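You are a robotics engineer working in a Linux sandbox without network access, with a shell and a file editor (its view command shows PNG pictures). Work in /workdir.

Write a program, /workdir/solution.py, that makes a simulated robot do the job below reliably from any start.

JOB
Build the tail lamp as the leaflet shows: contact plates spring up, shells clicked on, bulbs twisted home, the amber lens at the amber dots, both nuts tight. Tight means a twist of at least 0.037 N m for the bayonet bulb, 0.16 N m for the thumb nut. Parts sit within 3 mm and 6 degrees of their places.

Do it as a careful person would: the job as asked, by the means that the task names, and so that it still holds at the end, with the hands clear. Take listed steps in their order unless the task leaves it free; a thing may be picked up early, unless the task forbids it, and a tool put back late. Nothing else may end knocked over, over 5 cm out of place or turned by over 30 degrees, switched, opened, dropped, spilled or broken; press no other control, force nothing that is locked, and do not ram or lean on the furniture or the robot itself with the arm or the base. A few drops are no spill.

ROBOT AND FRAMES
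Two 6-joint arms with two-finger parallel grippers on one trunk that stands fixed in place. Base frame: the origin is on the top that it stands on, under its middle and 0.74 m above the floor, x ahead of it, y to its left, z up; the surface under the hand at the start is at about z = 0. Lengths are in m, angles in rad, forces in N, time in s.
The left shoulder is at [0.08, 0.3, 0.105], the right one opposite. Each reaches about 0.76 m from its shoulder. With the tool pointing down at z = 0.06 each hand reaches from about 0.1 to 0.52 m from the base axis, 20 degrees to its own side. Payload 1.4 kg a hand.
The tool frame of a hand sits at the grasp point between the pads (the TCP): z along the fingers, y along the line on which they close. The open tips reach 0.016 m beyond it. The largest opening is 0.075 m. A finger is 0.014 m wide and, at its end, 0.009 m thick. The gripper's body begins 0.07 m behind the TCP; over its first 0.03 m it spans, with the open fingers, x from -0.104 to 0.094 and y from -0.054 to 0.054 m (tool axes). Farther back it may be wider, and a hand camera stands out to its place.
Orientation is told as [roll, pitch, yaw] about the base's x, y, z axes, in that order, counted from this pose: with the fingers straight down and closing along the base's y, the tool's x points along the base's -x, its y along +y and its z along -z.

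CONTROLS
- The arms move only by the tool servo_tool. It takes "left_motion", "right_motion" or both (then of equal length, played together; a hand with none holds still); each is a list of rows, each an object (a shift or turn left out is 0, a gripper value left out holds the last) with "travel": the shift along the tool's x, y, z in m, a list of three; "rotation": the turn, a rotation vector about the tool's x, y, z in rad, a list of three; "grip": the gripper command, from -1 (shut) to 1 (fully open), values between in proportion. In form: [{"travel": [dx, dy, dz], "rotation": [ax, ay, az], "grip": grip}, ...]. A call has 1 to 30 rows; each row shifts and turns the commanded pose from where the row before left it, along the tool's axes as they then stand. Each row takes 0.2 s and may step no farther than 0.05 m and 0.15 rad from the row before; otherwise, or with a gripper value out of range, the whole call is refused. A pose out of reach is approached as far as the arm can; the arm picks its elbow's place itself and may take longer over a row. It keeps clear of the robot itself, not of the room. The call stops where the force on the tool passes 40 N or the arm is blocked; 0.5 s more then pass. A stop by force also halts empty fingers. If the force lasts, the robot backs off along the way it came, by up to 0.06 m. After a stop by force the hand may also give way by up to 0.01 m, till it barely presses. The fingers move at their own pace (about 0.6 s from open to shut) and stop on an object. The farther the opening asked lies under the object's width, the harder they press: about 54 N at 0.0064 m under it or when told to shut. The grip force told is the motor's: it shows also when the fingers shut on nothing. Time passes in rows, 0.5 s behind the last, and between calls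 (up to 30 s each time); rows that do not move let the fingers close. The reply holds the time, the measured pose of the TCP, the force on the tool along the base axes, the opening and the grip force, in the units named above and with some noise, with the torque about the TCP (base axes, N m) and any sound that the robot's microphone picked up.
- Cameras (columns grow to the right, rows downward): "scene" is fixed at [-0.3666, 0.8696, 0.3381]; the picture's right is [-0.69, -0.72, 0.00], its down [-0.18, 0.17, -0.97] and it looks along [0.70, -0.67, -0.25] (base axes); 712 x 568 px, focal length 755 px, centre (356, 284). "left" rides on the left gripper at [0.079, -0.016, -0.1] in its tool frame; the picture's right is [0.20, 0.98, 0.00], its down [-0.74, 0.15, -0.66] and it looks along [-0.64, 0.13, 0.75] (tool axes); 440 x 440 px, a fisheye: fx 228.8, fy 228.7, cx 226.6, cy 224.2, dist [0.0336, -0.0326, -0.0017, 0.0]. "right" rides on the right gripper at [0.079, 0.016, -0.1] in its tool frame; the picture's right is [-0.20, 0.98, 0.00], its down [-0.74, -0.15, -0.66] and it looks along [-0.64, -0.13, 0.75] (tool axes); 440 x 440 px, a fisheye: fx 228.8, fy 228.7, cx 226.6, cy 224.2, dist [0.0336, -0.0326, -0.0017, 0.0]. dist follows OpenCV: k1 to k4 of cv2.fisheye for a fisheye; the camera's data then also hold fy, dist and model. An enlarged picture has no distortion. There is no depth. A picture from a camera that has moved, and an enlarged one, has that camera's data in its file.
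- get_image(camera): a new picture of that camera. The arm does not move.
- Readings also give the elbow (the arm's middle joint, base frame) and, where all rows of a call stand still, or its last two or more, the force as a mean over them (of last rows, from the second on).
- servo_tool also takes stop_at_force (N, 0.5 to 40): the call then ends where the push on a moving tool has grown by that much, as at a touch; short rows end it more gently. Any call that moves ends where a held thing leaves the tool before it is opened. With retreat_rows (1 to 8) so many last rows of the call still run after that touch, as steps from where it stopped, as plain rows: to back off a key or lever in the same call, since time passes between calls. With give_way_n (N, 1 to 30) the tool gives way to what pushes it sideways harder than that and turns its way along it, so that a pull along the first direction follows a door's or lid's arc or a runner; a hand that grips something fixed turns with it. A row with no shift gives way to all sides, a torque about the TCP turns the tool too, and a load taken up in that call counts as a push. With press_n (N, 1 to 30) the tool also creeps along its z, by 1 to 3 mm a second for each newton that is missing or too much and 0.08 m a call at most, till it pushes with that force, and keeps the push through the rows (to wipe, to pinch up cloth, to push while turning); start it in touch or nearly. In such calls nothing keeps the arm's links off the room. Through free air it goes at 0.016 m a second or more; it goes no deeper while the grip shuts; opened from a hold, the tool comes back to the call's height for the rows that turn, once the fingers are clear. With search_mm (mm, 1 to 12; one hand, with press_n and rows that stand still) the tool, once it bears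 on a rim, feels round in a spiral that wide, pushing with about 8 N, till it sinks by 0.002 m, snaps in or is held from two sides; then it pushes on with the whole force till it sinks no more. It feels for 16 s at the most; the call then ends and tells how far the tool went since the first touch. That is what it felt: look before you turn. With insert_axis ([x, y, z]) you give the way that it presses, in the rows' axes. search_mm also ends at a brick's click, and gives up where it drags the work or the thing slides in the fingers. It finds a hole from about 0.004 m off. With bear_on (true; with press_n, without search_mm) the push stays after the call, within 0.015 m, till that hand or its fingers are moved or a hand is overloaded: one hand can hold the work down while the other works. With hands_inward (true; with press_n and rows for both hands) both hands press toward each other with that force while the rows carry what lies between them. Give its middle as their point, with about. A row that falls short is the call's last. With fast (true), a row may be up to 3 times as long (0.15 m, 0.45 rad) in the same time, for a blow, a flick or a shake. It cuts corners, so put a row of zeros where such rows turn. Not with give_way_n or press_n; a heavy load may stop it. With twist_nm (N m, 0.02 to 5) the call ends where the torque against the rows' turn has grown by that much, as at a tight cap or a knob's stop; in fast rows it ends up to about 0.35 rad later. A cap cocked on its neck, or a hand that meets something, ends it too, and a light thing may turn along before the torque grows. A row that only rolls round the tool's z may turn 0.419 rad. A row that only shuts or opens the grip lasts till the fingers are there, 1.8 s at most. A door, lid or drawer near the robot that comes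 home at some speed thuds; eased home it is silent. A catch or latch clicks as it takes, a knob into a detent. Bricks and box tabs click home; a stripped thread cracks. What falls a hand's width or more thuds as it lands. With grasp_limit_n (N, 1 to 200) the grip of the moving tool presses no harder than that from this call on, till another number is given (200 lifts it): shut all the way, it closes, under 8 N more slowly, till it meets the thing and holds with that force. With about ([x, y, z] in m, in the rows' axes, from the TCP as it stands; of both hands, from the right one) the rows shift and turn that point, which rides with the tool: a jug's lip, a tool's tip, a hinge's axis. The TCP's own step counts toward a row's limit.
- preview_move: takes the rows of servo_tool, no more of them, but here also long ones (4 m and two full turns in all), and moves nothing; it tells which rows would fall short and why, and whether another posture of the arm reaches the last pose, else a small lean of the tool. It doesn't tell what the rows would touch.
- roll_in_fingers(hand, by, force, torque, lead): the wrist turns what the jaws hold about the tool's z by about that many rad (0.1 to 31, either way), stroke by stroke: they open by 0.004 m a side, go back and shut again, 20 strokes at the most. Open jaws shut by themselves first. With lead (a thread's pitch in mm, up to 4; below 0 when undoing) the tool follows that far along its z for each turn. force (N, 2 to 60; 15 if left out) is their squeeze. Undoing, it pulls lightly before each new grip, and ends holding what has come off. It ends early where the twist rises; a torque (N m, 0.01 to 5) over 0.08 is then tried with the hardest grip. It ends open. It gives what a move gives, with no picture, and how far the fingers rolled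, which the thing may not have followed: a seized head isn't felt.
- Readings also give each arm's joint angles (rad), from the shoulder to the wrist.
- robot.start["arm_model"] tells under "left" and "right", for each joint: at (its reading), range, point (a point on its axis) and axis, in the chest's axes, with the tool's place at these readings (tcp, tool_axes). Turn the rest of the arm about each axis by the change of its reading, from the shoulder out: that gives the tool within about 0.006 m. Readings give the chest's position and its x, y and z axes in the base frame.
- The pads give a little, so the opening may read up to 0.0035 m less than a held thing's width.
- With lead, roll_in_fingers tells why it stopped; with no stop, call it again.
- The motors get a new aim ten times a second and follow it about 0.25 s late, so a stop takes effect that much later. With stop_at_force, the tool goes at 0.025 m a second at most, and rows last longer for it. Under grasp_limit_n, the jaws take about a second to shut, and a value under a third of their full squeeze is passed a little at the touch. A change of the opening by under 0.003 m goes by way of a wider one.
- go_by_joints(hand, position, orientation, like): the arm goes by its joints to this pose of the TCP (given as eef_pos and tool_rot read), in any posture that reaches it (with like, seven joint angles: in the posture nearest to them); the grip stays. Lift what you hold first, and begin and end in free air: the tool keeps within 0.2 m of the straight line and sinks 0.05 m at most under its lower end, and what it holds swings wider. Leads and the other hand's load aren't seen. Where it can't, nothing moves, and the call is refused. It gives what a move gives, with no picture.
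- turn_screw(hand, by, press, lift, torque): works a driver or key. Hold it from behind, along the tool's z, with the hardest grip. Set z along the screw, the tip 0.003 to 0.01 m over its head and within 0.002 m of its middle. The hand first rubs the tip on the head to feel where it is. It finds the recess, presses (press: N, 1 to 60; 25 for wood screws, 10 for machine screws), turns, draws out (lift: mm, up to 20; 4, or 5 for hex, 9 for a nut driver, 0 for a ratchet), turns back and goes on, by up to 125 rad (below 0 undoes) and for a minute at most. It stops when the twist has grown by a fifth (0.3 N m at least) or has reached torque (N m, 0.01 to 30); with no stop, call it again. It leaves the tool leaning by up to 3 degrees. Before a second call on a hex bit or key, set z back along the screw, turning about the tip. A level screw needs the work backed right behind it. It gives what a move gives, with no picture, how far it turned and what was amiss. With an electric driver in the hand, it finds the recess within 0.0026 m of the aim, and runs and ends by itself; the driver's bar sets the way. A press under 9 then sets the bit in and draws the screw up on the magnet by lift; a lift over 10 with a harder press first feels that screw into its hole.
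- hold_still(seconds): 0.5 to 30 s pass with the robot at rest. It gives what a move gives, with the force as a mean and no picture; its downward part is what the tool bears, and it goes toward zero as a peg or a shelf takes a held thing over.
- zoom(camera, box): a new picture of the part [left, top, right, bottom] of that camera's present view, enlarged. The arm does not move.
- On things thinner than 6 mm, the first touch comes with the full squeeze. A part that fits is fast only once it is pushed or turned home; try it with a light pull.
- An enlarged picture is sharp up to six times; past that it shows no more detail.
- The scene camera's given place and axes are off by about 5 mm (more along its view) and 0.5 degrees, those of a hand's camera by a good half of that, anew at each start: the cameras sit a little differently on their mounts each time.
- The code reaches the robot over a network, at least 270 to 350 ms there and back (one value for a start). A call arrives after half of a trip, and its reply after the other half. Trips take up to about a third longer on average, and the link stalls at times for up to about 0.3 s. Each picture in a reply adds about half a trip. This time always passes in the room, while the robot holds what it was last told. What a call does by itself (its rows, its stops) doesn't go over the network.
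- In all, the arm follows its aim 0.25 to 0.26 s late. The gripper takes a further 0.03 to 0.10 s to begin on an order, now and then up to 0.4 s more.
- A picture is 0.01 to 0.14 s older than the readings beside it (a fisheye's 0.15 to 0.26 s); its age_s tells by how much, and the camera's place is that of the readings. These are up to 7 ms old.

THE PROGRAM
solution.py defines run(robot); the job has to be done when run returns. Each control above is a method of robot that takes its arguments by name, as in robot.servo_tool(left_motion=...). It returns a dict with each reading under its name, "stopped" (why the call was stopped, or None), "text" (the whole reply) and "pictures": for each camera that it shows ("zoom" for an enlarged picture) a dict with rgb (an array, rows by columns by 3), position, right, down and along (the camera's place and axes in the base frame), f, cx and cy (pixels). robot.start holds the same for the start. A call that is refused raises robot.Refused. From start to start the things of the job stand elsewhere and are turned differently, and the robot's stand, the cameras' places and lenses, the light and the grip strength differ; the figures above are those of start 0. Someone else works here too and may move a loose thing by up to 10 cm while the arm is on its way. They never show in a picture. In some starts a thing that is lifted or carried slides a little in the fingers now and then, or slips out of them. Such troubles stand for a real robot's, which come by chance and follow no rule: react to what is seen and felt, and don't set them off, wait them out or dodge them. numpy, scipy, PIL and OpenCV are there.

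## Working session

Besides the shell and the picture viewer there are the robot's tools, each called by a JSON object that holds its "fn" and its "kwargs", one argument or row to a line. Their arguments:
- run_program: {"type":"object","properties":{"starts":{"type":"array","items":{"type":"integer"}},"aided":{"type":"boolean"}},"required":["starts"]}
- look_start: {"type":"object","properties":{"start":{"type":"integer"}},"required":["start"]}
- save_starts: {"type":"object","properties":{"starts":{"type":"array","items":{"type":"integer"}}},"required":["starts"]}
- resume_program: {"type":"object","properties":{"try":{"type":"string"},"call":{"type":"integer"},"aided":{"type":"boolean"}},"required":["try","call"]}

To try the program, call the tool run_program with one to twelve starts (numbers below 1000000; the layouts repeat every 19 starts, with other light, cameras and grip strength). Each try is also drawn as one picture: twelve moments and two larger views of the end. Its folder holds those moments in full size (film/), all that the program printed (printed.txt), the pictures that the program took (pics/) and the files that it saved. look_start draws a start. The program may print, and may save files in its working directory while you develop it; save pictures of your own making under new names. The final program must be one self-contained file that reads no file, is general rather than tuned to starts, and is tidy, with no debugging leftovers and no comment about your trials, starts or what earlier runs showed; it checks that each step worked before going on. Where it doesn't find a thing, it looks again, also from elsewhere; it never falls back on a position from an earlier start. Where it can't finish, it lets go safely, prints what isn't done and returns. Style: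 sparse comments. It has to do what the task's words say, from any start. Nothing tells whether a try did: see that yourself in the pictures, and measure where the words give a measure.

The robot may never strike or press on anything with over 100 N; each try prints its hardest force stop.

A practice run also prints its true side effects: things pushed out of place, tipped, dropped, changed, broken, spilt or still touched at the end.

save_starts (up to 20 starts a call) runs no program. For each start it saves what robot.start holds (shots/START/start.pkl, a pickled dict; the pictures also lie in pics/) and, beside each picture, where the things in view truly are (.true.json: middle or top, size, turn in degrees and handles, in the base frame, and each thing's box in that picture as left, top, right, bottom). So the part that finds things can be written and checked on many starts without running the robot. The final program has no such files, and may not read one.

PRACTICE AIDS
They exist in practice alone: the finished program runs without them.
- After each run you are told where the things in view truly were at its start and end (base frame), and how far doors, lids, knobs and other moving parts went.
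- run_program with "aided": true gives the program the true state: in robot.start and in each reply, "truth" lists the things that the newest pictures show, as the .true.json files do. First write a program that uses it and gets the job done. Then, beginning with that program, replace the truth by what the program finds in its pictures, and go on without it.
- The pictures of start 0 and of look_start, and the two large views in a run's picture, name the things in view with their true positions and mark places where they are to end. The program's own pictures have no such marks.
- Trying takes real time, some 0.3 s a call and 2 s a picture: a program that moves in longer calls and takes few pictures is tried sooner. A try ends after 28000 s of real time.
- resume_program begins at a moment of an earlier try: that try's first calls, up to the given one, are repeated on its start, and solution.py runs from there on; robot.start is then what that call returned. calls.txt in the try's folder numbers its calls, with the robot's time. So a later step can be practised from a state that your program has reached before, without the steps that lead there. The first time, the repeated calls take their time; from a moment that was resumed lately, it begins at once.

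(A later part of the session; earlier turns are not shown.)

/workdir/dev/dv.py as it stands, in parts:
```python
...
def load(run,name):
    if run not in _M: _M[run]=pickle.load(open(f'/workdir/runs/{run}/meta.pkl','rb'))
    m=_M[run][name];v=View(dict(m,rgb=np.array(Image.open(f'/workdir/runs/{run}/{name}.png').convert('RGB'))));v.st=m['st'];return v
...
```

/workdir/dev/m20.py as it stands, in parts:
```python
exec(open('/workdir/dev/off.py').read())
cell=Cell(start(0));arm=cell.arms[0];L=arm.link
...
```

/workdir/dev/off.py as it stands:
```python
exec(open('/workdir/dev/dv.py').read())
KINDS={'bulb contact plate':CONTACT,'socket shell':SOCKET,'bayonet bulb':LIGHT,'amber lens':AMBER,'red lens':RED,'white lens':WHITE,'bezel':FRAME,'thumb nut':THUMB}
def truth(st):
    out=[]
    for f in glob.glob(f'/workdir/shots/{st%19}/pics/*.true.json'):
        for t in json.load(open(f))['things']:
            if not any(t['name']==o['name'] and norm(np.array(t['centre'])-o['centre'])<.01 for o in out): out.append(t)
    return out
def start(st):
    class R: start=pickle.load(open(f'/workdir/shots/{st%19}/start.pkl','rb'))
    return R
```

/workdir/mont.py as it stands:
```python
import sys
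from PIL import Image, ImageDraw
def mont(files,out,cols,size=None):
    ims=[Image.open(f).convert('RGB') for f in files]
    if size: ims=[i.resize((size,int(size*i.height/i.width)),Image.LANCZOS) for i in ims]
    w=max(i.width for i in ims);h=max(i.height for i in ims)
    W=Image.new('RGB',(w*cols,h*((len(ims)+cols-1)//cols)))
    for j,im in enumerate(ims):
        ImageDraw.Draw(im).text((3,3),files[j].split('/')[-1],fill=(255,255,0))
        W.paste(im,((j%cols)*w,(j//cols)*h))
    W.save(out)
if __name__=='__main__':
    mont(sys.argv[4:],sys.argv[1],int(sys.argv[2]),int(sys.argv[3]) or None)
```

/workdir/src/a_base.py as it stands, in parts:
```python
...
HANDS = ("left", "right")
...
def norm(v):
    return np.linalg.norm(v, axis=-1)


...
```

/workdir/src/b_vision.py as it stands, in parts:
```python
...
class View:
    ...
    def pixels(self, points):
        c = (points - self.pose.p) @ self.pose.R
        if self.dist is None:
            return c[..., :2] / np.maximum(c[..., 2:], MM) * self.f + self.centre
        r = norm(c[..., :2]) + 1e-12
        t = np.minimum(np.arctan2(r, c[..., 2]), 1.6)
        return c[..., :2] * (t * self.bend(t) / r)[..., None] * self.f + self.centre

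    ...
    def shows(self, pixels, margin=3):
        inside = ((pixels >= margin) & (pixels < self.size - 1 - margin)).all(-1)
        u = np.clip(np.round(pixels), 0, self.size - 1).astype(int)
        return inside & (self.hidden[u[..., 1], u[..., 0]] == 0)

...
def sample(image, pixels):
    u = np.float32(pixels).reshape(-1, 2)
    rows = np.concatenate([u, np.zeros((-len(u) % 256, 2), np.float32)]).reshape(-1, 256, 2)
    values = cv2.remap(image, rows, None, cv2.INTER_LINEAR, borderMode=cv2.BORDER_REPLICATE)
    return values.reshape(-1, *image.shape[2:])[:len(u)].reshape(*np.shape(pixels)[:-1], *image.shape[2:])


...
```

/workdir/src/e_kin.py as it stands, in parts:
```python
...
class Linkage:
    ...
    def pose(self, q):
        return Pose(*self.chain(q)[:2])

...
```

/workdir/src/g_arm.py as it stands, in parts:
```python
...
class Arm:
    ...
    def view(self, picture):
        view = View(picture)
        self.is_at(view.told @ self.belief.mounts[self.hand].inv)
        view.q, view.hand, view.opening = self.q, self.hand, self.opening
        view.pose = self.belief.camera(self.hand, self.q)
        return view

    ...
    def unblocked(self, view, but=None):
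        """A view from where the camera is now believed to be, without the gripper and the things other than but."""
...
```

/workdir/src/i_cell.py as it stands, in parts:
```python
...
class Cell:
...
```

{"fn": "run_program", "kwargs": {
  "starts": [19,20,21,22,23,24,25,26,27,28],
  "aided": true
}}

```text
start 19: the program crashed; ended at 86 s after 47 calls; force stops 0; side effects: none; picture: runs/019_start19/film.png
truly, at the start (base frame, m): bulb contact plate middle [0.184, 0.472, 0.007], turned -44.0 degrees; bulb contact plate middle [0.248, 0.349, 0.005], turned -129.0 degrees; bulb contact plate middle [0.294, 0.288, 0.007], turned -5.0 degrees; amber lens middle [0.454, 0.332, 0.031], turned -6.0 degrees; red lens middle [0.483, 0.508, 0.031], turned -117.0 degrees; white lens middle [0.429, 0.416, 0.031], turned 76.0 degrees; bezel middle [0.477, -0.223, 0.017], turned -88.0 degrees; socket shell middle [0.278, 0.412, 0.017], turned 23.0 degrees; bayonet bulb middle [0.167, -0.104, 0.019], turned -55.0 degrees; socket shell middle [0.343, 0.442, 0.017], turned -81.0 degrees; bayonet bulb middle [0.128, -0.18, 0.019], turned -162.0 degrees; socket shell middle [0.476, 0.184, 0.017], turned 81.0 degrees; bayonet bulb middle [0.302, -0.2, 0.019], turned -12.0 degrees; thumb nut middle [0.365, -0.101, 0.008], turned 166.0 degrees; thumb nut middle [0.394, -0.252, 0.008], turned 85.0 degrees; bezel rest middle [0.477, -0.223, 0.007], turned -88.0 degrees
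truly, at the end (base frame, m): bulb contact plate middle [0.184, 0.472, 0.007], turned -44.0 degrees; bulb contact plate middle [0.248, 0.349, 0.005], turned -129.0 degrees; bulb contact plate middle [0.294, 0.288, 0.007], turned -5.0 degrees; amber lens middle [0.454, 0.332, 0.031], turned -6.0 degrees; red lens middle [0.483, 0.508, 0.031], turned -117.0 degrees; white lens middle [0.429, 0.416, 0.031], turned 76.0 degrees; bezel middle [0.477, -0.223, 0.017], turned -88.0 degrees; socket shell middle [0.278, 0.412, 0.017], turned 23.0 degrees; bayonet bulb middle [0.167, -0.104, 0.019], turned -55.0 degrees; socket shell middle [0.343, 0.442, 0.017], turned -81.0 degrees; bayonet bulb middle [0.128, -0.18, 0.019], turned -162.0 degrees; socket shell middle [0.476, 0.184, 0.017], turned 81.0 degrees; bayonet bulb middle [0.302, -0.2, 0.019], turned -12.0 degrees; thumb nut middle [0.365, -0.101, 0.008], turned 166.0 degrees; thumb nut middle [0.394, -0.252, 0.008], turned 85.0 degrees; plate board middle [0.184, 0.359, 0.009], turned -65.0 degrees
Traceback (most recent call last):
  File "solution.py", line 1159, in run
    arm.follow(np.linspace(arm.q,q,30))
    ~~~~~~~~~~^^^^^^^^^^^^^^^^^^^^^^^^^
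  File "solution.py", line 853, in follow
    raise Failed("the hand was stopped on its way")
<run_path>.Failed: the hand was stopped on its way

start 20: the program crashed; ended at 85 s after 47 calls; force stops 0; side effects: none; picture: runs/019_start20/film.png
truly, at the start (base frame, m): bulb contact plate middle [0.246, 0.535, 0.007], turned 53.0 degrees; bulb contact plate middle [0.212, 0.342, 0.025], turned -166.0 degrees; bulb contact plate middle [0.24, 0.274, 0.011], turned 29.0 degrees; amber lens middle [0.476, 0.31, 0.031], turned 43.0 degrees; red lens middle [0.463, 0.518, 0.031], turned 96.0 degrees; white lens middle [0.416, 0.43, 0.031], turned 93.0 degrees; bezel middle [0.476, -0.098, 0.017], turned -93.0 degrees; socket shell middle [0.324, 0.563, 0.017], turned 69.0 degrees; bayonet bulb middle [0.218, -0.052, 0.019], turned -73.0 degrees; socket shell middle [0.282, 0.409, 0.017], turned 44.0 degrees; bayonet bulb middle [0.189, -0.172, 0.019], turned -13.0 degrees; socket shell middle [0.347, 0.363, 0.017], turned 100.0 degrees; bayonet bulb middle [0.354, -0.265, 0.019], turned 51.0 degrees; thumb nut middle [0.259, 0.015, 0.008], turned -108.0 degrees; thumb nut middle [0.337, -0.1, 0.008], turned 79.0 degrees; bezel rest middle [0.476, -0.098, 0.007], turned -93.0 degrees
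truly, at the end (base frame, m): bulb contact plate middle [0.246, 0.535, 0.007], turned 53.0 degrees; bulb contact plate middle [0.212, 0.342, 0.025], turned -166.0 degrees; bulb contact plate middle [0.24, 0.274, 0.011], turned 29.0 degrees; amber lens middle [0.476, 0.31, 0.031], turned 43.0 degrees; red lens middle [0.463, 0.518, 0.031], turned 96.0 degrees; white lens middle [0.416, 0.43, 0.031], turned 93.0 degrees; bezel middle [0.476, -0.098, 0.017], turned -93.0 degrees; socket shell middle [0.324, 0.563, 0.017], turned 69.0 degrees; bayonet bulb middle [0.218, -0.052, 0.019], turned -73.0 degrees; socket shell middle [0.282, 0.409, 0.017], turned 44.0 degrees; bayonet bulb middle [0.189, -0.172, 0.019], turned -13.0 degrees; socket shell middle [0.347, 0.363, 0.017], turned 100.0 degrees; bayonet bulb middle [0.354, -0.265, 0.019], turned 51.0 degrees; thumb nut middle [0.259, 0.015, 0.008], turned -108.0 degrees; thumb nut middle [0.337, -0.1, 0.008], turned 79.0 degrees; plate board middle [0.212, 0.342, 0.009], turned -96.0 degrees
Traceback (most recent call last):
  File "solution.py", line 1159, in run
    arm.follow(np.linspace(arm.q,q,30))
    ~~~~~~~~~~^^^^^^^^^^^^^^^^^^^^^^^^^
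  File "solution.py", line 853, in follow
    raise Failed("the hand was stopped on its way")
<run_path>.Failed: the hand was stopped on its way

start 21: the program ran to its end; ended at 108 s after 62 calls; force stops 0; side effects: none; picture: runs/019_start21/film.png
truly, at the start (base frame, m): bulb contact plate middle [0.161, 0.04, 0.007], turned 96.0 degrees; bulb contact plate middle [0.157, -0.033, 0.025], turned -130.0 degrees; bulb contact plate middle [0.25, -0.104, 0.007], turned 55.0 degrees; amber lens middle [0.44, -0.09, 0.031], turned 47.0 degrees; red lens middle [0.444, 0.18, 0.031], turned -174.0 degrees; white lens middle [0.586, 0.008, 0.031], turned -113.0 degrees; bezel middle [0.479, -0.64, 0.017], turned -96.0 degrees; socket shell middle [0.292, -0.035, 0.017], turned 1.0 degrees; bayonet bulb middle [0.186, -0.418, 0.019], turned 14.0 degrees; socket shell middle [0.372, 0.0, 0.017], turned -95.0 degrees; bayonet bulb middle [0.143, -0.504, 0.019], turned -91.0 degrees; socket shell middle [0.24, -0.197, 0.017], turned 46.0 degrees; bayonet bulb middle [0.315, -0.584, 0.019], turned 60.0 degrees; thumb nut middle [0.239, -0.425, 0.008], turned -136.0 degrees; thumb nut middle [0.386, -0.603, 0.008], turned -16.0 degrees; bulb block middle [0.26, -0.575, 0.009], turned -90.0 degrees
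truly, at the end (base frame, m): bulb contact plate middle [0.161, 0.04, 0.007], turned 96.0 degrees; bulb contact plate middle [0.157, -0.033, 0.025], turned -130.0 degrees; bulb contact plate middle [0.25, -0.104, 0.007], turned 55.0 degrees; amber lens middle [0.44, -0.09, 0.031], turned 47.0 degrees; red lens middle [0.444, 0.18, 0.031], turned -174.0 degrees; white lens middle [0.586, 0.008, 0.031], turned -113.0 degrees; bezel middle [0.479, -0.64, 0.017], turned -96.0 degrees; socket shell middle [0.292, -0.035, 0.017], turned 1.0 degrees; bayonet bulb middle [0.186, -0.418, 0.019], turned 14.0 degrees; socket shell middle [0.372, 0.0, 0.017], turned -95.0 degrees; bayonet bulb middle [0.143, -0.504, 0.019], turned -91.0 degrees; socket shell middle [0.24, -0.197, 0.017], turned 46.0 degrees; bayonet bulb middle [0.315, -0.584, 0.019], turned 60.0 degrees; thumb nut middle [0.239, -0.425, 0.008], turned -136.0 degrees; thumb nut middle [0.386, -0.603, 0.008], turned -16.0 degrees; bulb block middle [0.26, -0.575, 0.009], turned -90.0 degrees

start 22: the program crashed; ended at 85 s after 47 calls; force stops 0; side effects: none; picture: runs/019_start22/film.png
truly, at the start (base frame, m): bulb contact plate middle [0.2, 0.523, 0.007], turned -173.0 degrees; bulb contact plate middle [0.217, 0.458, 0.007], turned 63.0 degrees; bulb contact plate middle [0.198, 0.335, 0.007], turned 51.0 degrees; amber lens middle [0.357, 0.307, 0.031], turned -72.0 degrees; red lens middle [0.37, 0.517, 0.031], turned 145.0 degrees; white lens middle [0.416, 0.413, 0.031], turned -25.0 degrees; bezel middle [0.39, -0.119, 0.017], turned -90.0 degrees; socket shell middle [0.256, 0.533, 0.017], turned 166.0 degrees; bayonet bulb middle [0.171, -0.016, 0.019], turned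 -160.0 degrees; socket shell middle [0.281, 0.452, 0.017], turned 13.0 degrees; bayonet bulb middle [0.294, -0.079, 0.019], turned -100.0 degrees; socket shell middle [0.307, 0.393, 0.017], turned 91.0 degrees; bayonet bulb middle [0.256, -0.239, 0.019], turned -145.0 degrees; thumb nut middle [0.25, -0.077, 0.008], turned -94.0 degrees; thumb nut middle [0.278, -0.124, 0.008], turned 49.0 degrees; taped shell carton middle [0.555, -0.37, 0.043], turned -95.0 degrees
truly, at the end (base frame, m): bulb contact plate middle [0.2, 0.523, 0.007], turned -173.0 degrees; bulb contact plate middle [0.217, 0.458, 0.007], turned 63.0 degrees; bulb contact plate middle [0.198, 0.335, 0.007], turned 51.0 degrees; amber lens middle [0.357, 0.307, 0.031], turned -72.0 degrees; red lens middle [0.37, 0.517, 0.031], turned 145.0 degrees; white lens middle [0.416, 0.413, 0.031], turned -25.0 degrees; bezel middle [0.39, -0.119, 0.017], turned -90.0 degrees; socket shell middle [0.256, 0.533, 0.017], turned 166.0 degrees; bayonet bulb middle [0.171, -0.016, 0.019], turned -160.0 degrees; socket shell middle [0.281, 0.452, 0.017], turned 13.0 degrees; bayonet bulb middle [0.294, -0.079, 0.019], turned -100.0 degrees; socket shell middle [0.307, 0.393, 0.017], turned 91.0 degrees; bayonet bulb middle [0.256, -0.239, 0.019], turned -145.0 degrees; thumb nut middle [0.25, -0.077, 0.008], turned -94.0 degrees; thumb nut middle [0.278, -0.124, 0.008], turned 49.0 degrees; plate board middle [0.16, 0.44, 0.009], turned -90.0 degrees
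Traceback (most recent call last):
  File "solution.py", line 1159, in run
    arm.follow(np.linspace(arm.q,q,30))
    ~~~~~~~~~~^^^^^^^^^^^^^^^^^^^^^^^^^
  File "solution.py", line 853, in follow
    raise Failed("the hand was stopped on its way")
<run_path>.Failed: the hand was stopped on its way

start 23: the program crashed; ended at 81 s after 45 calls; force stops 0; side effects: none; picture: runs/019_start23/film.png
truly, at the start (base frame, m): bulb contact plate middle [0.194, 0.548, 0.021], turned 135.0 degrees; bulb contact plate middle [0.123, 0.532, 0.007], turned -55.0 degrees; bulb contact plate middle [0.214, 0.399, 0.007], turned 65.0 degrees; amber lens middle [0.389, 0.494, 0.031], turned 57.0 degrees; red lens middle [0.441, 0.659, 0.031], turned -91.0 degrees; white lens middle [0.526, 0.503, 0.031], turned -170.0 degrees; bezel middle [0.434, -0.07, 0.017], turned -92.0 degrees; socket shell middle [0.118, 0.648, 0.017], turned 129.0 degrees; bayonet bulb middle [0.117, 0.124, 0.019], turned -7.0 degrees; socket shell middle [0.278, 0.568, 0.017], turned -152.0 degrees; bayonet bulb middle [0.21, -0.025, 0.024], turned 90.0 degrees; socket shell middle [0.398, 0.391, 0.017], turned 2.0 degrees; bayonet bulb middle [0.124, 0.029, 0.019], turned 172.0 degrees; thumb nut middle [0.423, 0.105, 0.008], turned 151.0 degrees; thumb nut middle [0.314, -0.086, 0.008], turned 43.0 degrees; plate board middle [0.193, 0.519, 0.009], turned -91.0 degrees
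truly, at the end (base frame, m): bulb contact plate middle [0.194, 0.548, 0.021], turned 135.0 degrees; bulb contact plate middle [0.123, 0.532, 0.007], turned -55.0 degrees; bulb contact plate middle [0.214, 0.399, 0.007], turned 65.0 degrees; amber lens middle [0.389, 0.494, 0.031], turned 57.0 degrees; red lens middle [0.441, 0.659, 0.031], turned -91.0 degrees; white lens middle [0.526, 0.503, 0.031], turned -170.0 degrees; bezel middle [0.434, -0.07, 0.017], turned -92.0 degrees; socket shell middle [0.118, 0.648, 0.017], turned 129.0 degrees; bayonet bulb middle [0.117, 0.124, 0.019], turned -7.0 degrees; socket shell middle [0.278, 0.568, 0.017], turned -152.0 degrees; bayonet bulb middle [0.21, -0.025, 0.024], turned 90.0 degrees; socket shell middle [0.398, 0.391, 0.017], turned 2.0 degrees; bayonet bulb middle [0.124, 0.029, 0.019], turned 172.0 degrees; thumb nut middle [0.423, 0.105, 0.008], turned 151.0 degrees; thumb nut middle [0.314, -0.086, 0.008], turned 43.0 degrees; plate board middle [0.193, 0.519, 0.009], turned -91.0 degrees
Traceback (most recent call last):
  File "solution.py", line 1159, in run
    arm.follow(np.linspace(arm.q,q,30))
    ~~~~~~~~~~^^^^^^^^^^^^^^^^^^^^^^^^^
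  File "solution.py", line 853, in follow
    raise Failed("the hand was stopped on its way")
<run_path>.Failed: the hand was stopped on its way

start 24: the program crashed; ended at 84 s after 47 calls; force stops 0; side effects: none; picture: runs/019_start24/film.png
truly, at the start (base frame, m): bulb contact plate middle [0.191, 0.348, 0.025], turned -69.0 degrees; bulb contact plate middle [0.207, 0.41, 0.007], turned -20.0 degrees; bulb contact plate middle [0.246, 0.286, 0.005], turned 160.0 degrees; amber lens middle [0.473, 0.315, 0.031], turned 140.0 degrees; red lens middle [0.598, 0.416, 0.031], turned -177.0 degrees; white lens middle [0.281, 0.415, 0.031], turned -10.0 degrees; bezel middle [0.476, -0.149, 0.017], turned -91.0 degrees; socket shell middle [0.468, 0.465, 0.017], turned 135.0 degrees; bayonet bulb middle [0.074, -0.058, 0.019], turned -13.0 degrees; socket shell middle [0.374, 0.376, 0.017], turned 94.0 degrees; bayonet bulb middle [0.211, -0.055, 0.019], turned -6.0 degrees; socket shell middle [0.334, 0.309, 0.017], turned 37.0 degrees; bayonet bulb middle [0.182, -0.191, 0.019], turned 66.0 degrees; thumb nut middle [0.257, 0.009, 0.008], turned -126.0 degrees; thumb nut middle [0.404, -0.174, 0.008], turned -163.0 degrees; bezel rest middle [0.476, -0.149, 0.007], turned -91.0 degrees
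truly, at the end (base frame, m): bulb contact plate middle [0.191, 0.348, 0.025], turned -69.0 degrees; bulb contact plate middle [0.207, 0.41, 0.007], turned -20.0 degrees; bulb contact plate middle [0.246, 0.286, 0.005], turned 160.0 degrees; amber lens middle [0.473, 0.315, 0.031], turned 140.0 degrees; red lens middle [0.598, 0.416, 0.031], turned -177.0 degrees; white lens middle [0.281, 0.415, 0.031], turned -10.0 degrees; bezel middle [0.476, -0.149, 0.017], turned -91.0 degrees; socket shell middle [0.468, 0.465, 0.017], turned 135.0 degrees; bayonet bulb middle [0.074, -0.058, 0.019], turned -13.0 degrees; socket shell middle [0.374, 0.376, 0.017], turned 94.0 degrees; bayonet bulb middle [0.211, -0.055, 0.019], turned -6.0 degrees; socket shell middle [0.334, 0.309, 0.017], turned 37.0 degrees; bayonet bulb middle [0.182, -0.191, 0.019], turned 66.0 degrees; thumb nut middle [0.257, 0.009, 0.008], turned -126.0 degrees; thumb nut middle [0.404, -0.174, 0.008], turned -163.0 degrees; plate board middle [0.196, 0.3, 0.009], turned -84.0 degrees
Traceback (most recent call last):
  File "solution.py", line 1159, in run
    arm.follow(np.linspace(arm.q,q,30))
    ~~~~~~~~~~^^^^^^^^^^^^^^^^^^^^^^^^^
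  File "solution.py", line 853, in follow
    raise Failed("the hand was stopped on its way")
<run_path>.Failed: the hand was stopped on its way

start 25: the program crashed; ended at 80 s after 45 calls; force stops 0; side effects: none; picture: runs/019_start25/film.png
truly, at the start (base frame, m): bulb contact plate middle [0.122, 0.55, 0.007], turned -87.0 degrees; bulb contact plate middle [0.123, 0.464, 0.007], turned 7.0 degrees; bulb contact plate middle [0.144, 0.397, 0.007], turned 163.0 degrees; amber lens middle [0.424, 0.316, 0.031], turned -81.0 degrees; red lens middle [0.334, 0.694, 0.031], turned 61.0 degrees; white lens middle [0.421, 0.489, 0.031], turned 13.0 degrees; bezel middle [0.41, -0.123, 0.017], turned -77.0 degrees; socket shell middle [0.31, 0.617, 0.017], turned -95.0 degrees; socket shell middle [0.338, 0.533, 0.017], turned 96.0 degrees; bayonet bulb middle [0.144, -0.033, 0.019], turned 159.0 degrees; socket shell middle [0.343, 0.427, 0.017], turned -136.0 degrees; bayonet bulb middle [0.099, 0.048, 0.019], turned 17.0 degrees; thumb nut middle [0.284, -0.013, 0.008], turned -36.0 degrees; thumb nut middle [0.278, -0.107, 0.008], turned 84.0 degrees; bezel rest middle [0.41, -0.123, 0.007], turned -77.0 degrees; taped shell carton middle [0.605, -0.32, 0.043], turned -95.0 degrees
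truly, at the end (base frame, m): bulb contact plate middle [0.122, 0.55, 0.007], turned -87.0 degrees; bulb contact plate middle [0.123, 0.464, 0.007], turned 7.0 degrees; bulb contact plate middle [0.144, 0.397, 0.007], turned 163.0 degrees; amber lens middle [0.424, 0.316, 0.031], turned -81.0 degrees; red lens middle [0.334, 0.694, 0.031], turned 61.0 degrees; white lens middle [0.421, 0.489, 0.031], turned 13.0 degrees; bezel middle [0.41, -0.123, 0.017], turned -77.0 degrees; socket shell middle [0.31, 0.617, 0.017], turned -95.0 degrees; bayonet bulb middle [0.25, 0.076, 0.019], turned 139.0 degrees; socket shell middle [0.338, 0.533, 0.017], turned 96.0 degrees; bayonet bulb middle [0.144, -0.033, 0.019], turned 159.0 degrees; socket shell middle [0.343, 0.427, 0.017], turned -136.0 degrees; bayonet bulb middle [0.099, 0.048, 0.019], turned 17.0 degrees; thumb nut middle [0.284, -0.013, 0.008], turned -36.0 degrees; thumb nut middle [0.278, -0.107, 0.008], turned 84.0 degrees; plate board middle [0.21, 0.49, 0.009], turned -90.0 degrees
Traceback (most recent call last):
  File "solution.py", line 1159, in run
    arm.follow(np.linspace(arm.q,q,30))
    ~~~~~~~~~~^^^^^^^^^^^^^^^^^^^^^^^^^
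  File "solution.py", line 853, in follow
    raise Failed("the hand was stopped on its way")
<run_path>.Failed: the hand was stopped on its way

start 26: the program ran to its end; ended at 106 s after 62 calls; force stops 0; side effects: none; picture: runs/019_start26/film.png
truly, at the start (base frame, m): bulb contact plate middle [0.154, 0.078, 0.007], turned 48.0 degrees; bulb contact plate middle [0.121, 0.012, 0.007], turned 180.0 degrees; bulb contact plate middle [0.244, -0.102, 0.007], turned 58.0 degrees; amber lens middle [0.424, -0.147, 0.031], turned 82.0 degrees; red lens middle [0.394, 0.161, 0.031], turned -75.0 degrees; white lens middle [0.533, 0.024, 0.031], turned 95.0 degrees; bezel middle [0.42, -0.577, 0.017], turned -96.0 degrees; socket shell middle [0.283, 0.168, 0.017], turned 138.0 degrees; bayonet bulb middle [0.332, -0.492, 0.019], turned -159.0 degrees; socket shell middle [0.385, 0.035, 0.017], turned -154.0 degrees; bayonet bulb middle [0.154, -0.45, 0.019], turned -70.0 degrees; socket shell middle [0.364, -0.034, 0.017], turned 75.0 degrees; bayonet bulb middle [0.116, -0.59, 0.019], turned 114.0 degrees; thumb nut middle [0.203, -0.401, 0.008], turned 132.0 degrees; thumb nut middle [0.34, -0.588, 0.008], turned 30.0 degrees; bulb block middle [0.21, -0.525, 0.009], turned -90.0 degrees
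truly, at the end (base frame, m): bulb contact plate middle [0.154, 0.078, 0.007], turned 48.0 degrees; bulb contact plate middle [0.121, 0.012, 0.007], turned 180.0 degrees; bulb contact plate middle [0.244, -0.102, 0.007], turned 58.0 degrees; amber lens middle [0.424, -0.147, 0.031], turned 82.0 degrees; red lens middle [0.394, 0.161, 0.031], turned -75.0 degrees; white lens middle [0.533, 0.024, 0.031], turned 95.0 degrees; bezel middle [0.42, -0.577, 0.017], turned -96.0 degrees; bayonet bulb middle [0.332, -0.492, 0.019], turned -159.0 degrees; socket shell middle [0.385, 0.035, 0.017], turned -154.0 degrees; bayonet bulb middle [0.154, -0.45, 0.019], turned -70.0 degrees; socket shell middle [0.364, -0.034, 0.017], turned 75.0 degrees; bayonet bulb middle [0.116, -0.59, 0.019], turned 114.0 degrees; thumb nut middle [0.203, -0.401, 0.008], turned 132.0 degrees; thumb nut middle [0.34, -0.588, 0.008], turned 30.0 degrees; bulb block middle [0.21, -0.525, 0.009], turned -90.0 degrees; tail lamp back middle [0.31, -0.25, 0.022], turned -90.0 degrees

start 27: the program ran to its end; ended at 109 s after 62 calls; force stops 0; side effects: none; picture: runs/019_start27/film.png
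truly, at the start (base frame, m): bulb contact plate middle [0.253, 0.395, 0.008], turned 66.0 degrees; bulb contact plate middle [0.193, 0.299, 0.007], turned -34.0 degrees; bulb contact plate middle [0.28, 0.182, 0.007], turned 26.0 degrees; amber lens middle [0.437, 0.219, 0.031], turned 136.0 degrees; red lens middle [0.465, 0.417, 0.031], turned -100.0 degrees; white lens middle [0.44, 0.339, 0.031], turned 105.0 degrees; bezel middle [0.486, -0.251, 0.017], turned -88.0 degrees; socket shell middle [0.353, 0.353, 0.017], turned 82.0 degrees; bayonet bulb middle [0.223, -0.144, 0.019], turned -94.0 degrees; socket shell middle [0.216, 0.147, 0.017], turned 60.0 degrees; bayonet bulb middle [0.339, -0.217, 0.019], turned 16.0 degrees; socket shell middle [0.34, 0.252, 0.017], turned 49.0 degrees; bayonet bulb middle [0.222, -0.447, 0.019], turned -34.0 degrees; thumb nut middle [0.383, -0.331, 0.008], turned -19.0 degrees; thumb nut middle [0.378, -0.265, 0.008], turned -159.0 degrees; bezel rest middle [0.486, -0.251, 0.007], turned -88.0 degrees
truly, at the end (base frame, m): bulb contact plate middle [0.253, 0.395, 0.008], turned 66.0 degrees; bulb contact plate middle [0.193, 0.299, 0.007], turned -34.0 degrees; bulb contact plate middle [0.28, 0.182, 0.007], turned 26.0 degrees; amber lens middle [0.437, 0.219, 0.031], turned 136.0 degrees; red lens middle [0.465, 0.417, 0.031], turned -100.0 degrees; white lens middle [0.44, 0.339, 0.031], turned 105.0 degrees; bezel middle [0.486, -0.251, 0.017], turned -88.0 degrees; socket shell middle [0.353, 0.353, 0.017], turned 82.0 degrees; bayonet bulb middle [0.223, -0.144, 0.019], turned -94.0 degrees; socket shell middle [0.216, 0.147, 0.017], turned 60.0 degrees; bayonet bulb middle [0.339, -0.217, 0.019], turned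 16.0 degrees; socket shell middle [0.34, 0.252, 0.017], turned 49.0 degrees; bayonet bulb middle [0.222, -0.447, 0.019], turned -34.0 degrees; thumb nut middle [0.383, -0.331, 0.008], turned -19.0 degrees; thumb nut middle [0.378, -0.265, 0.008], turned -159.0 degrees; plate board middle [0.262, 0.292, 0.009], turned -100.0 degrees

start 28: the program ran to its end; ended at 112 s after 62 calls; force stops 0; side effects: none; picture: runs/019_start28/film.png
truly, at the start (base frame, m): bulb contact plate middle [0.129, 0.181, 0.012], turned 23.0 degrees; bulb contact plate middle [0.21, 0.212, 0.007], turned 45.0 degrees; bulb contact plate middle [0.159, 0.018, 0.012], turned 70.0 degrees; amber lens middle [0.392, 0.191, 0.031], turned -174.0 degrees; red lens middle [0.476, 0.328, 0.031], turned -81.0 degrees; white lens middle [0.394, 0.282, 0.031], turned 122.0 degrees; bezel middle [0.465, -0.411, 0.017], turned -75.0 degrees; socket shell middle [0.221, 0.38, 0.017], turned 165.0 degrees; bayonet bulb middle [0.203, -0.287, 0.019], turned -71.0 degrees; socket shell middle [0.273, 0.196, 0.017], turned -151.0 degrees; bayonet bulb middle [0.144, -0.401, 0.019], turned -25.0 degrees; socket shell middle [0.237, 0.083, 0.017], turned 104.0 degrees; bayonet bulb middle [0.33, -0.401, 0.019], turned 166.0 degrees; thumb nut middle [0.263, -0.256, 0.008], turned 92.0 degrees; thumb nut middle [0.354, -0.496, 0.008], turned 30.0 degrees; bezel rest middle [0.465, -0.411, 0.007], turned -75.0 degrees
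truly, at the end (base frame, m): bulb contact plate middle [0.129, 0.181, 0.012], turned 23.0 degrees; bulb contact plate middle [0.21, 0.212, 0.007], turned 45.0 degrees; bulb contact plate middle [0.159, 0.018, 0.012], turned 70.0 degrees; amber lens middle [0.392, 0.191, 0.031], turned -174.0 degrees; red lens middle [0.476, 0.328, 0.031], turned -81.0 degrees; white lens middle [0.394, 0.282, 0.031], turned 122.0 degrees; bezel middle [0.465, -0.411, 0.017], turned -75.0 degrees; socket shell middle [0.221, 0.38, 0.017], turned 165.0 degrees; bayonet bulb middle [0.203, -0.287, 0.019], turned -71.0 degrees; socket shell middle [0.273, 0.196, 0.017], turned -151.0 degrees; bayonet bulb middle [0.144, -0.401, 0.019], turned -25.0 degrees; socket shell middle [0.237, 0.083, 0.017], turned 104.0 degrees; bayonet bulb middle [0.33, -0.401, 0.019], turned 166.0 degrees; thumb nut middle [0.263, -0.256, 0.008], turned 92.0 degrees; thumb nut middle [0.354, -0.496, 0.008], turned 30.0 degrees; bulb block middle [0.26, -0.375, 0.009], turned -90.0 degrees
```

```bash
cd /workdir && for s in 19 23 25; do tail -2 runs/019_start$s/log.txt | cut -c1-250; done; python3 mont.py /tmp/a.png 3 520 runs/019_start19/film/1[12]*.png runs/019_start23/film/12*.png 2>&1 | tail -1; ls runs/019_start19/film
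```

```text
45   servo r 7 t84 [ 365.1 -491.2  181.7] F [1 0 2] w75.0   
47   servo r 7 t86 [ 329.1 -519.6  183.4] F [0 1 1] w75.0  stopped in row 5 (right hand): the arm was blocked; the commanded pose is now the measured one ['the right forearm leant on something, up to 38 N', 'hardest press of base, trunk or arm so far
43   servo r 7 t78 [ 418.4 -312.   183.3] F [-4  1 -2] w75.1   
45   servo r 7 t80 [ 406.4 -377.8  182.9] F [-4  1 -2] w75.1  stopped in row 5 (right hand): the arm was blocked (forearm on something outside); the commanded pose is now the measured one ['the right forearm leant on something, up to 19 N', 'stops so
43   servo r 7 t77 [ 417.  -312.4  183.1] F [ 0  0 -2] w75.1   
45   servo r 7 t80 [ 394.7 -418.7  184. ] F [7 4 4] w75.1  stopped in row 7 (right hand): the arm was blocked (forearm on something outside); the commanded pose is now the measured one ['the right forearm leant on something, up to 45 N', 'hardest pre
FileNotFoundError: [Errno 2] No such file or directory: 'runs/019_start23/film/12*.png'
00_0s.png
01_7s.png
02_17s.png
03_30s.png
04_37s.png
05_42s.png
06_50s.png
07_57s.png
08_64s.png
09_81s.png
10_86s.png
11_86s.png
```

```bash
cd /workdir && python3 mont.py /tmp/a.png 3 520 runs/019_start19/film/11*.png runs/019_start23/film/11*.png runs/019_start25/film/11*.png; grep -h blocked runs/019_start*/log.txt | cut -c1-420 | sed 's/stopped in row.*measured one//' | head -3
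```

```text
47   servo r 7 t86 [ 329.1 -519.6  183.4] F [0 1 1] w75.0  ']
47   servo r 8 t85 [ 362.1 -468.5  183.1] F [ 7  9 -1] w75.1   ['the right forearm leant on something, up to 43 N', 'hardest press of base, trunk or arm so far: 42 N', 'stops so far: 1', 'stopped in row 3 (right hand): the arm was blocked (forearm on something outside); the commanded pose is no
47   servo r 7 t85 [ 359.2 -474.8  183.3] F [-2  9 -4] w74.8  ']
```

View /tmp/a.png

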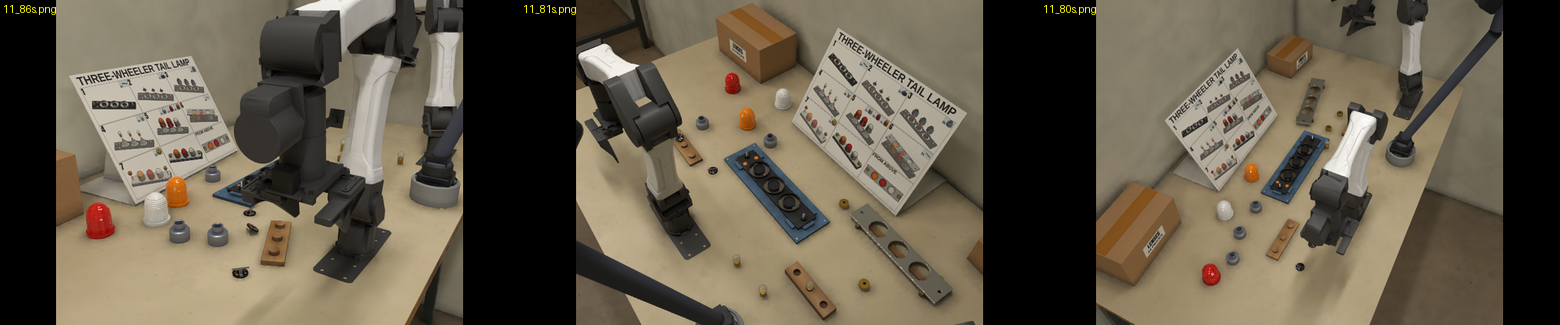

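```bash
cd /workdir
python3 mont.py /tmp/a.png 5 300 $(ls runs/019_start27/pics/*.png | grep -v scene | head -17 | tail -15); ls runs/019_start27/pics | head -8
```

```text
000_left.json
000_left.png
000_right.json
000_right.png
000_scene.json
000_scene.png
002_left.json
002_left.png
```

View /tmp/a.png

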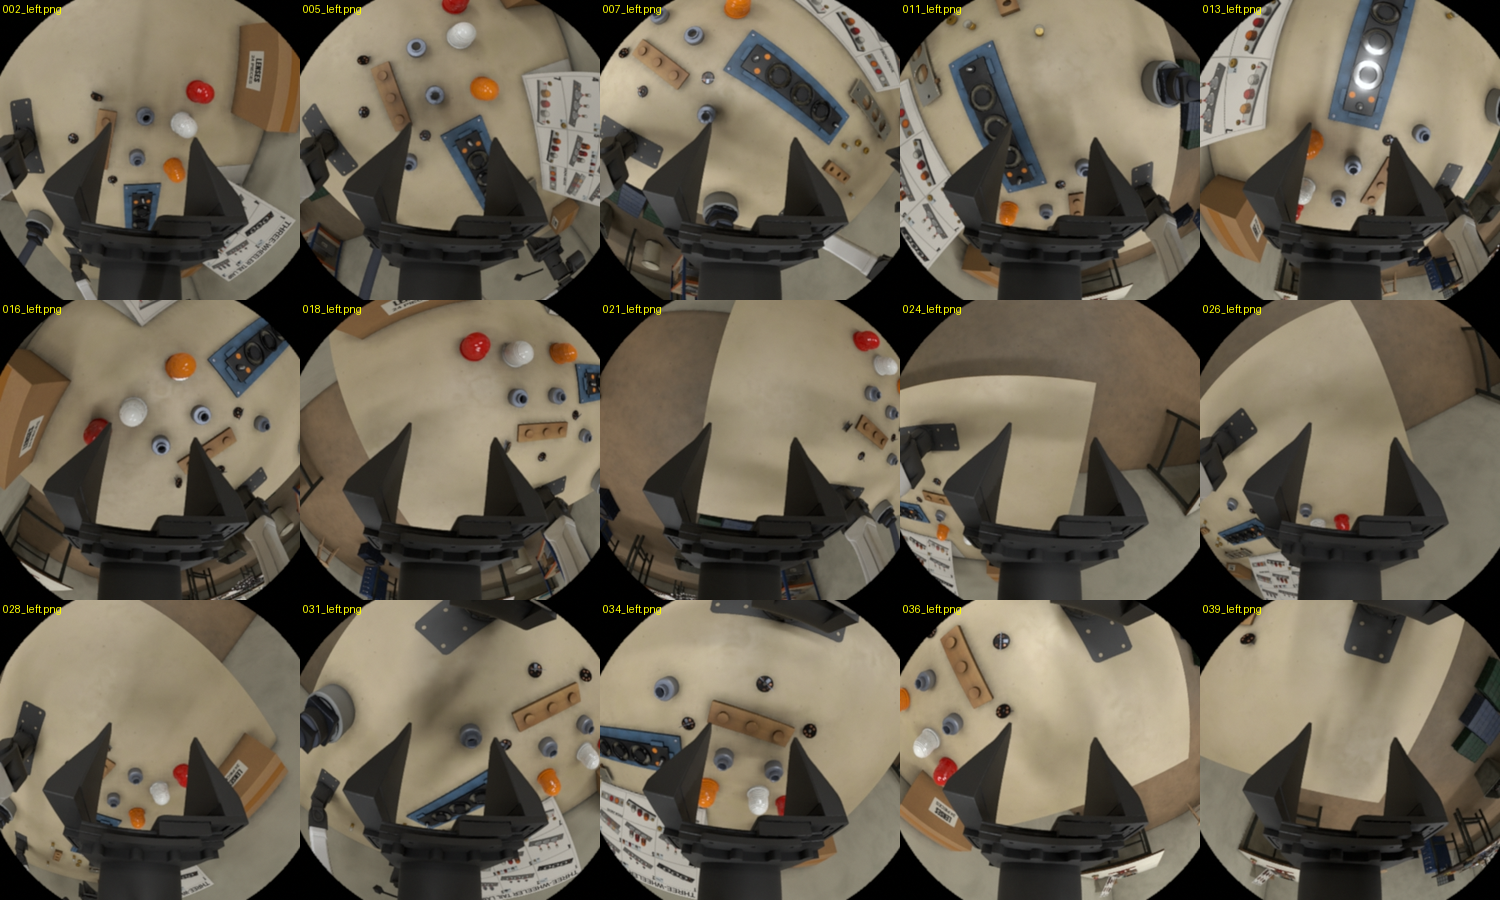

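```bash
cd /workdir && cat >> dev/off.py <<'EOF'
def survey_views(run):
    class R: start=pickle.load(open(f'/workdir/runs/{run}/start.pkl','rb'))
    cell=Cell(R);views=[]
    for f in sorted(glob.glob(f'/workdir/runs/{run}/pics/*.png'),key=lambda x:int(x.split('/')[-1].split('_')[0])):
        hand=f[:-4].split('_')[-1]
        if hand in HANDS:
            arm=cell.arms[HANDS.index(hand)];views.append(arm.view(dict(json.load(open(f[:-4]+'.json')),rgb=np.array(Image.open(f).convert('RGB')))))
    return cell,views
EOF
cat > dev/m21.py <<'EOF'
exec(open('/workdir/dev/off.py').read())
ims=[]
for st in range(19,29):
    cell,views=survey_views(f'019_start{st}')
    for hand in HANDS:
        out=[]
        for v in views:
            if v.hand!=hand: continue
            w=cell.arms[HANDS.index(hand)].unblocked(v);g=np.stack(np.meshgrid(np.arange(.12,.5,.01),np.arange(-.5,.5,.01),[0]),-1).reshape(-1,3);u=w.pixels(g);u=u[w.shows(u)&(norm(g-w.pose.p)<.45)]
            if len(u)>200:
                c=sample(w.log,u);out.append([np.median(c.mean(1)),np.median(c[:,2]-c[:,0]),np.median(c[:,1]-c[:,[0,2]].mean(1))])
        out=np.array(out);print(st,hand[0],len(out),np.median(out,0),np.ptp(out,axis=0),end=' | ')
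    print()
EOF
python3 dev/m21.py
```

```text
19 l 14 [ 4.93 -0.28  0.05] [0.19 0.04 0.01] | 19 r 8 [ 4.8  -0.26  0.06] [0.19 0.03 0.01] | 
20 l 14 [ 5.06 -0.25  0.04] [0.17 0.03 0.01] | 20 r 8 [ 4.86 -0.2   0.06] [0.22 0.03 0.01] | 
21 l 14 [ 4.94 -0.33  0.04] [0.25 0.06 0.02] | 21 r 14 [ 5.08 -0.21  0.05] [0.41 0.04 0.01] | 
22 l 14 [ 5.03 -0.28  0.07] [0.27 0.05 0.01] | 22 r 8 [ 5.08 -0.26  0.05] [0.25 0.05 0.01] | 
23 l 14 [ 5.09 -0.31  0.06] [0.27 0.03 0.01] | 23 r 7 [ 4.87 -0.35  0.06] [0.29 0.02 0.  ] | 
24 l 14 [ 5.04 -0.2   0.06] [0.29 0.02 0.01] | 24 r 8 [ 5.03 -0.29  0.04] [0.23 0.03 0.01] | 
25 l 14 [ 4.95 -0.3   0.06] [0.23 0.04 0.01] | 25 r 7 [ 4.9  -0.35  0.05] [0.23 0.03 0.  ] | 
26 l 14 [ 4.98 -0.34  0.05] [0.17 0.05 0.01] | 26 r 14 [ 5.06 -0.31  0.05] [0.28 0.05 0.01] | 
27 l 14 [ 4.99 -0.25  0.05] [0.22 0.03 0.01] | 27 r 14 [ 5.   -0.16  0.07] [0.23 0.05 0.01] | 
28 l 14 [ 5.03 -0.31  0.05] [0.19 0.03 0.01] | 28 r 14 [ 5.07 -0.31  0.05] [0.2  0.04 0.01] | 
```

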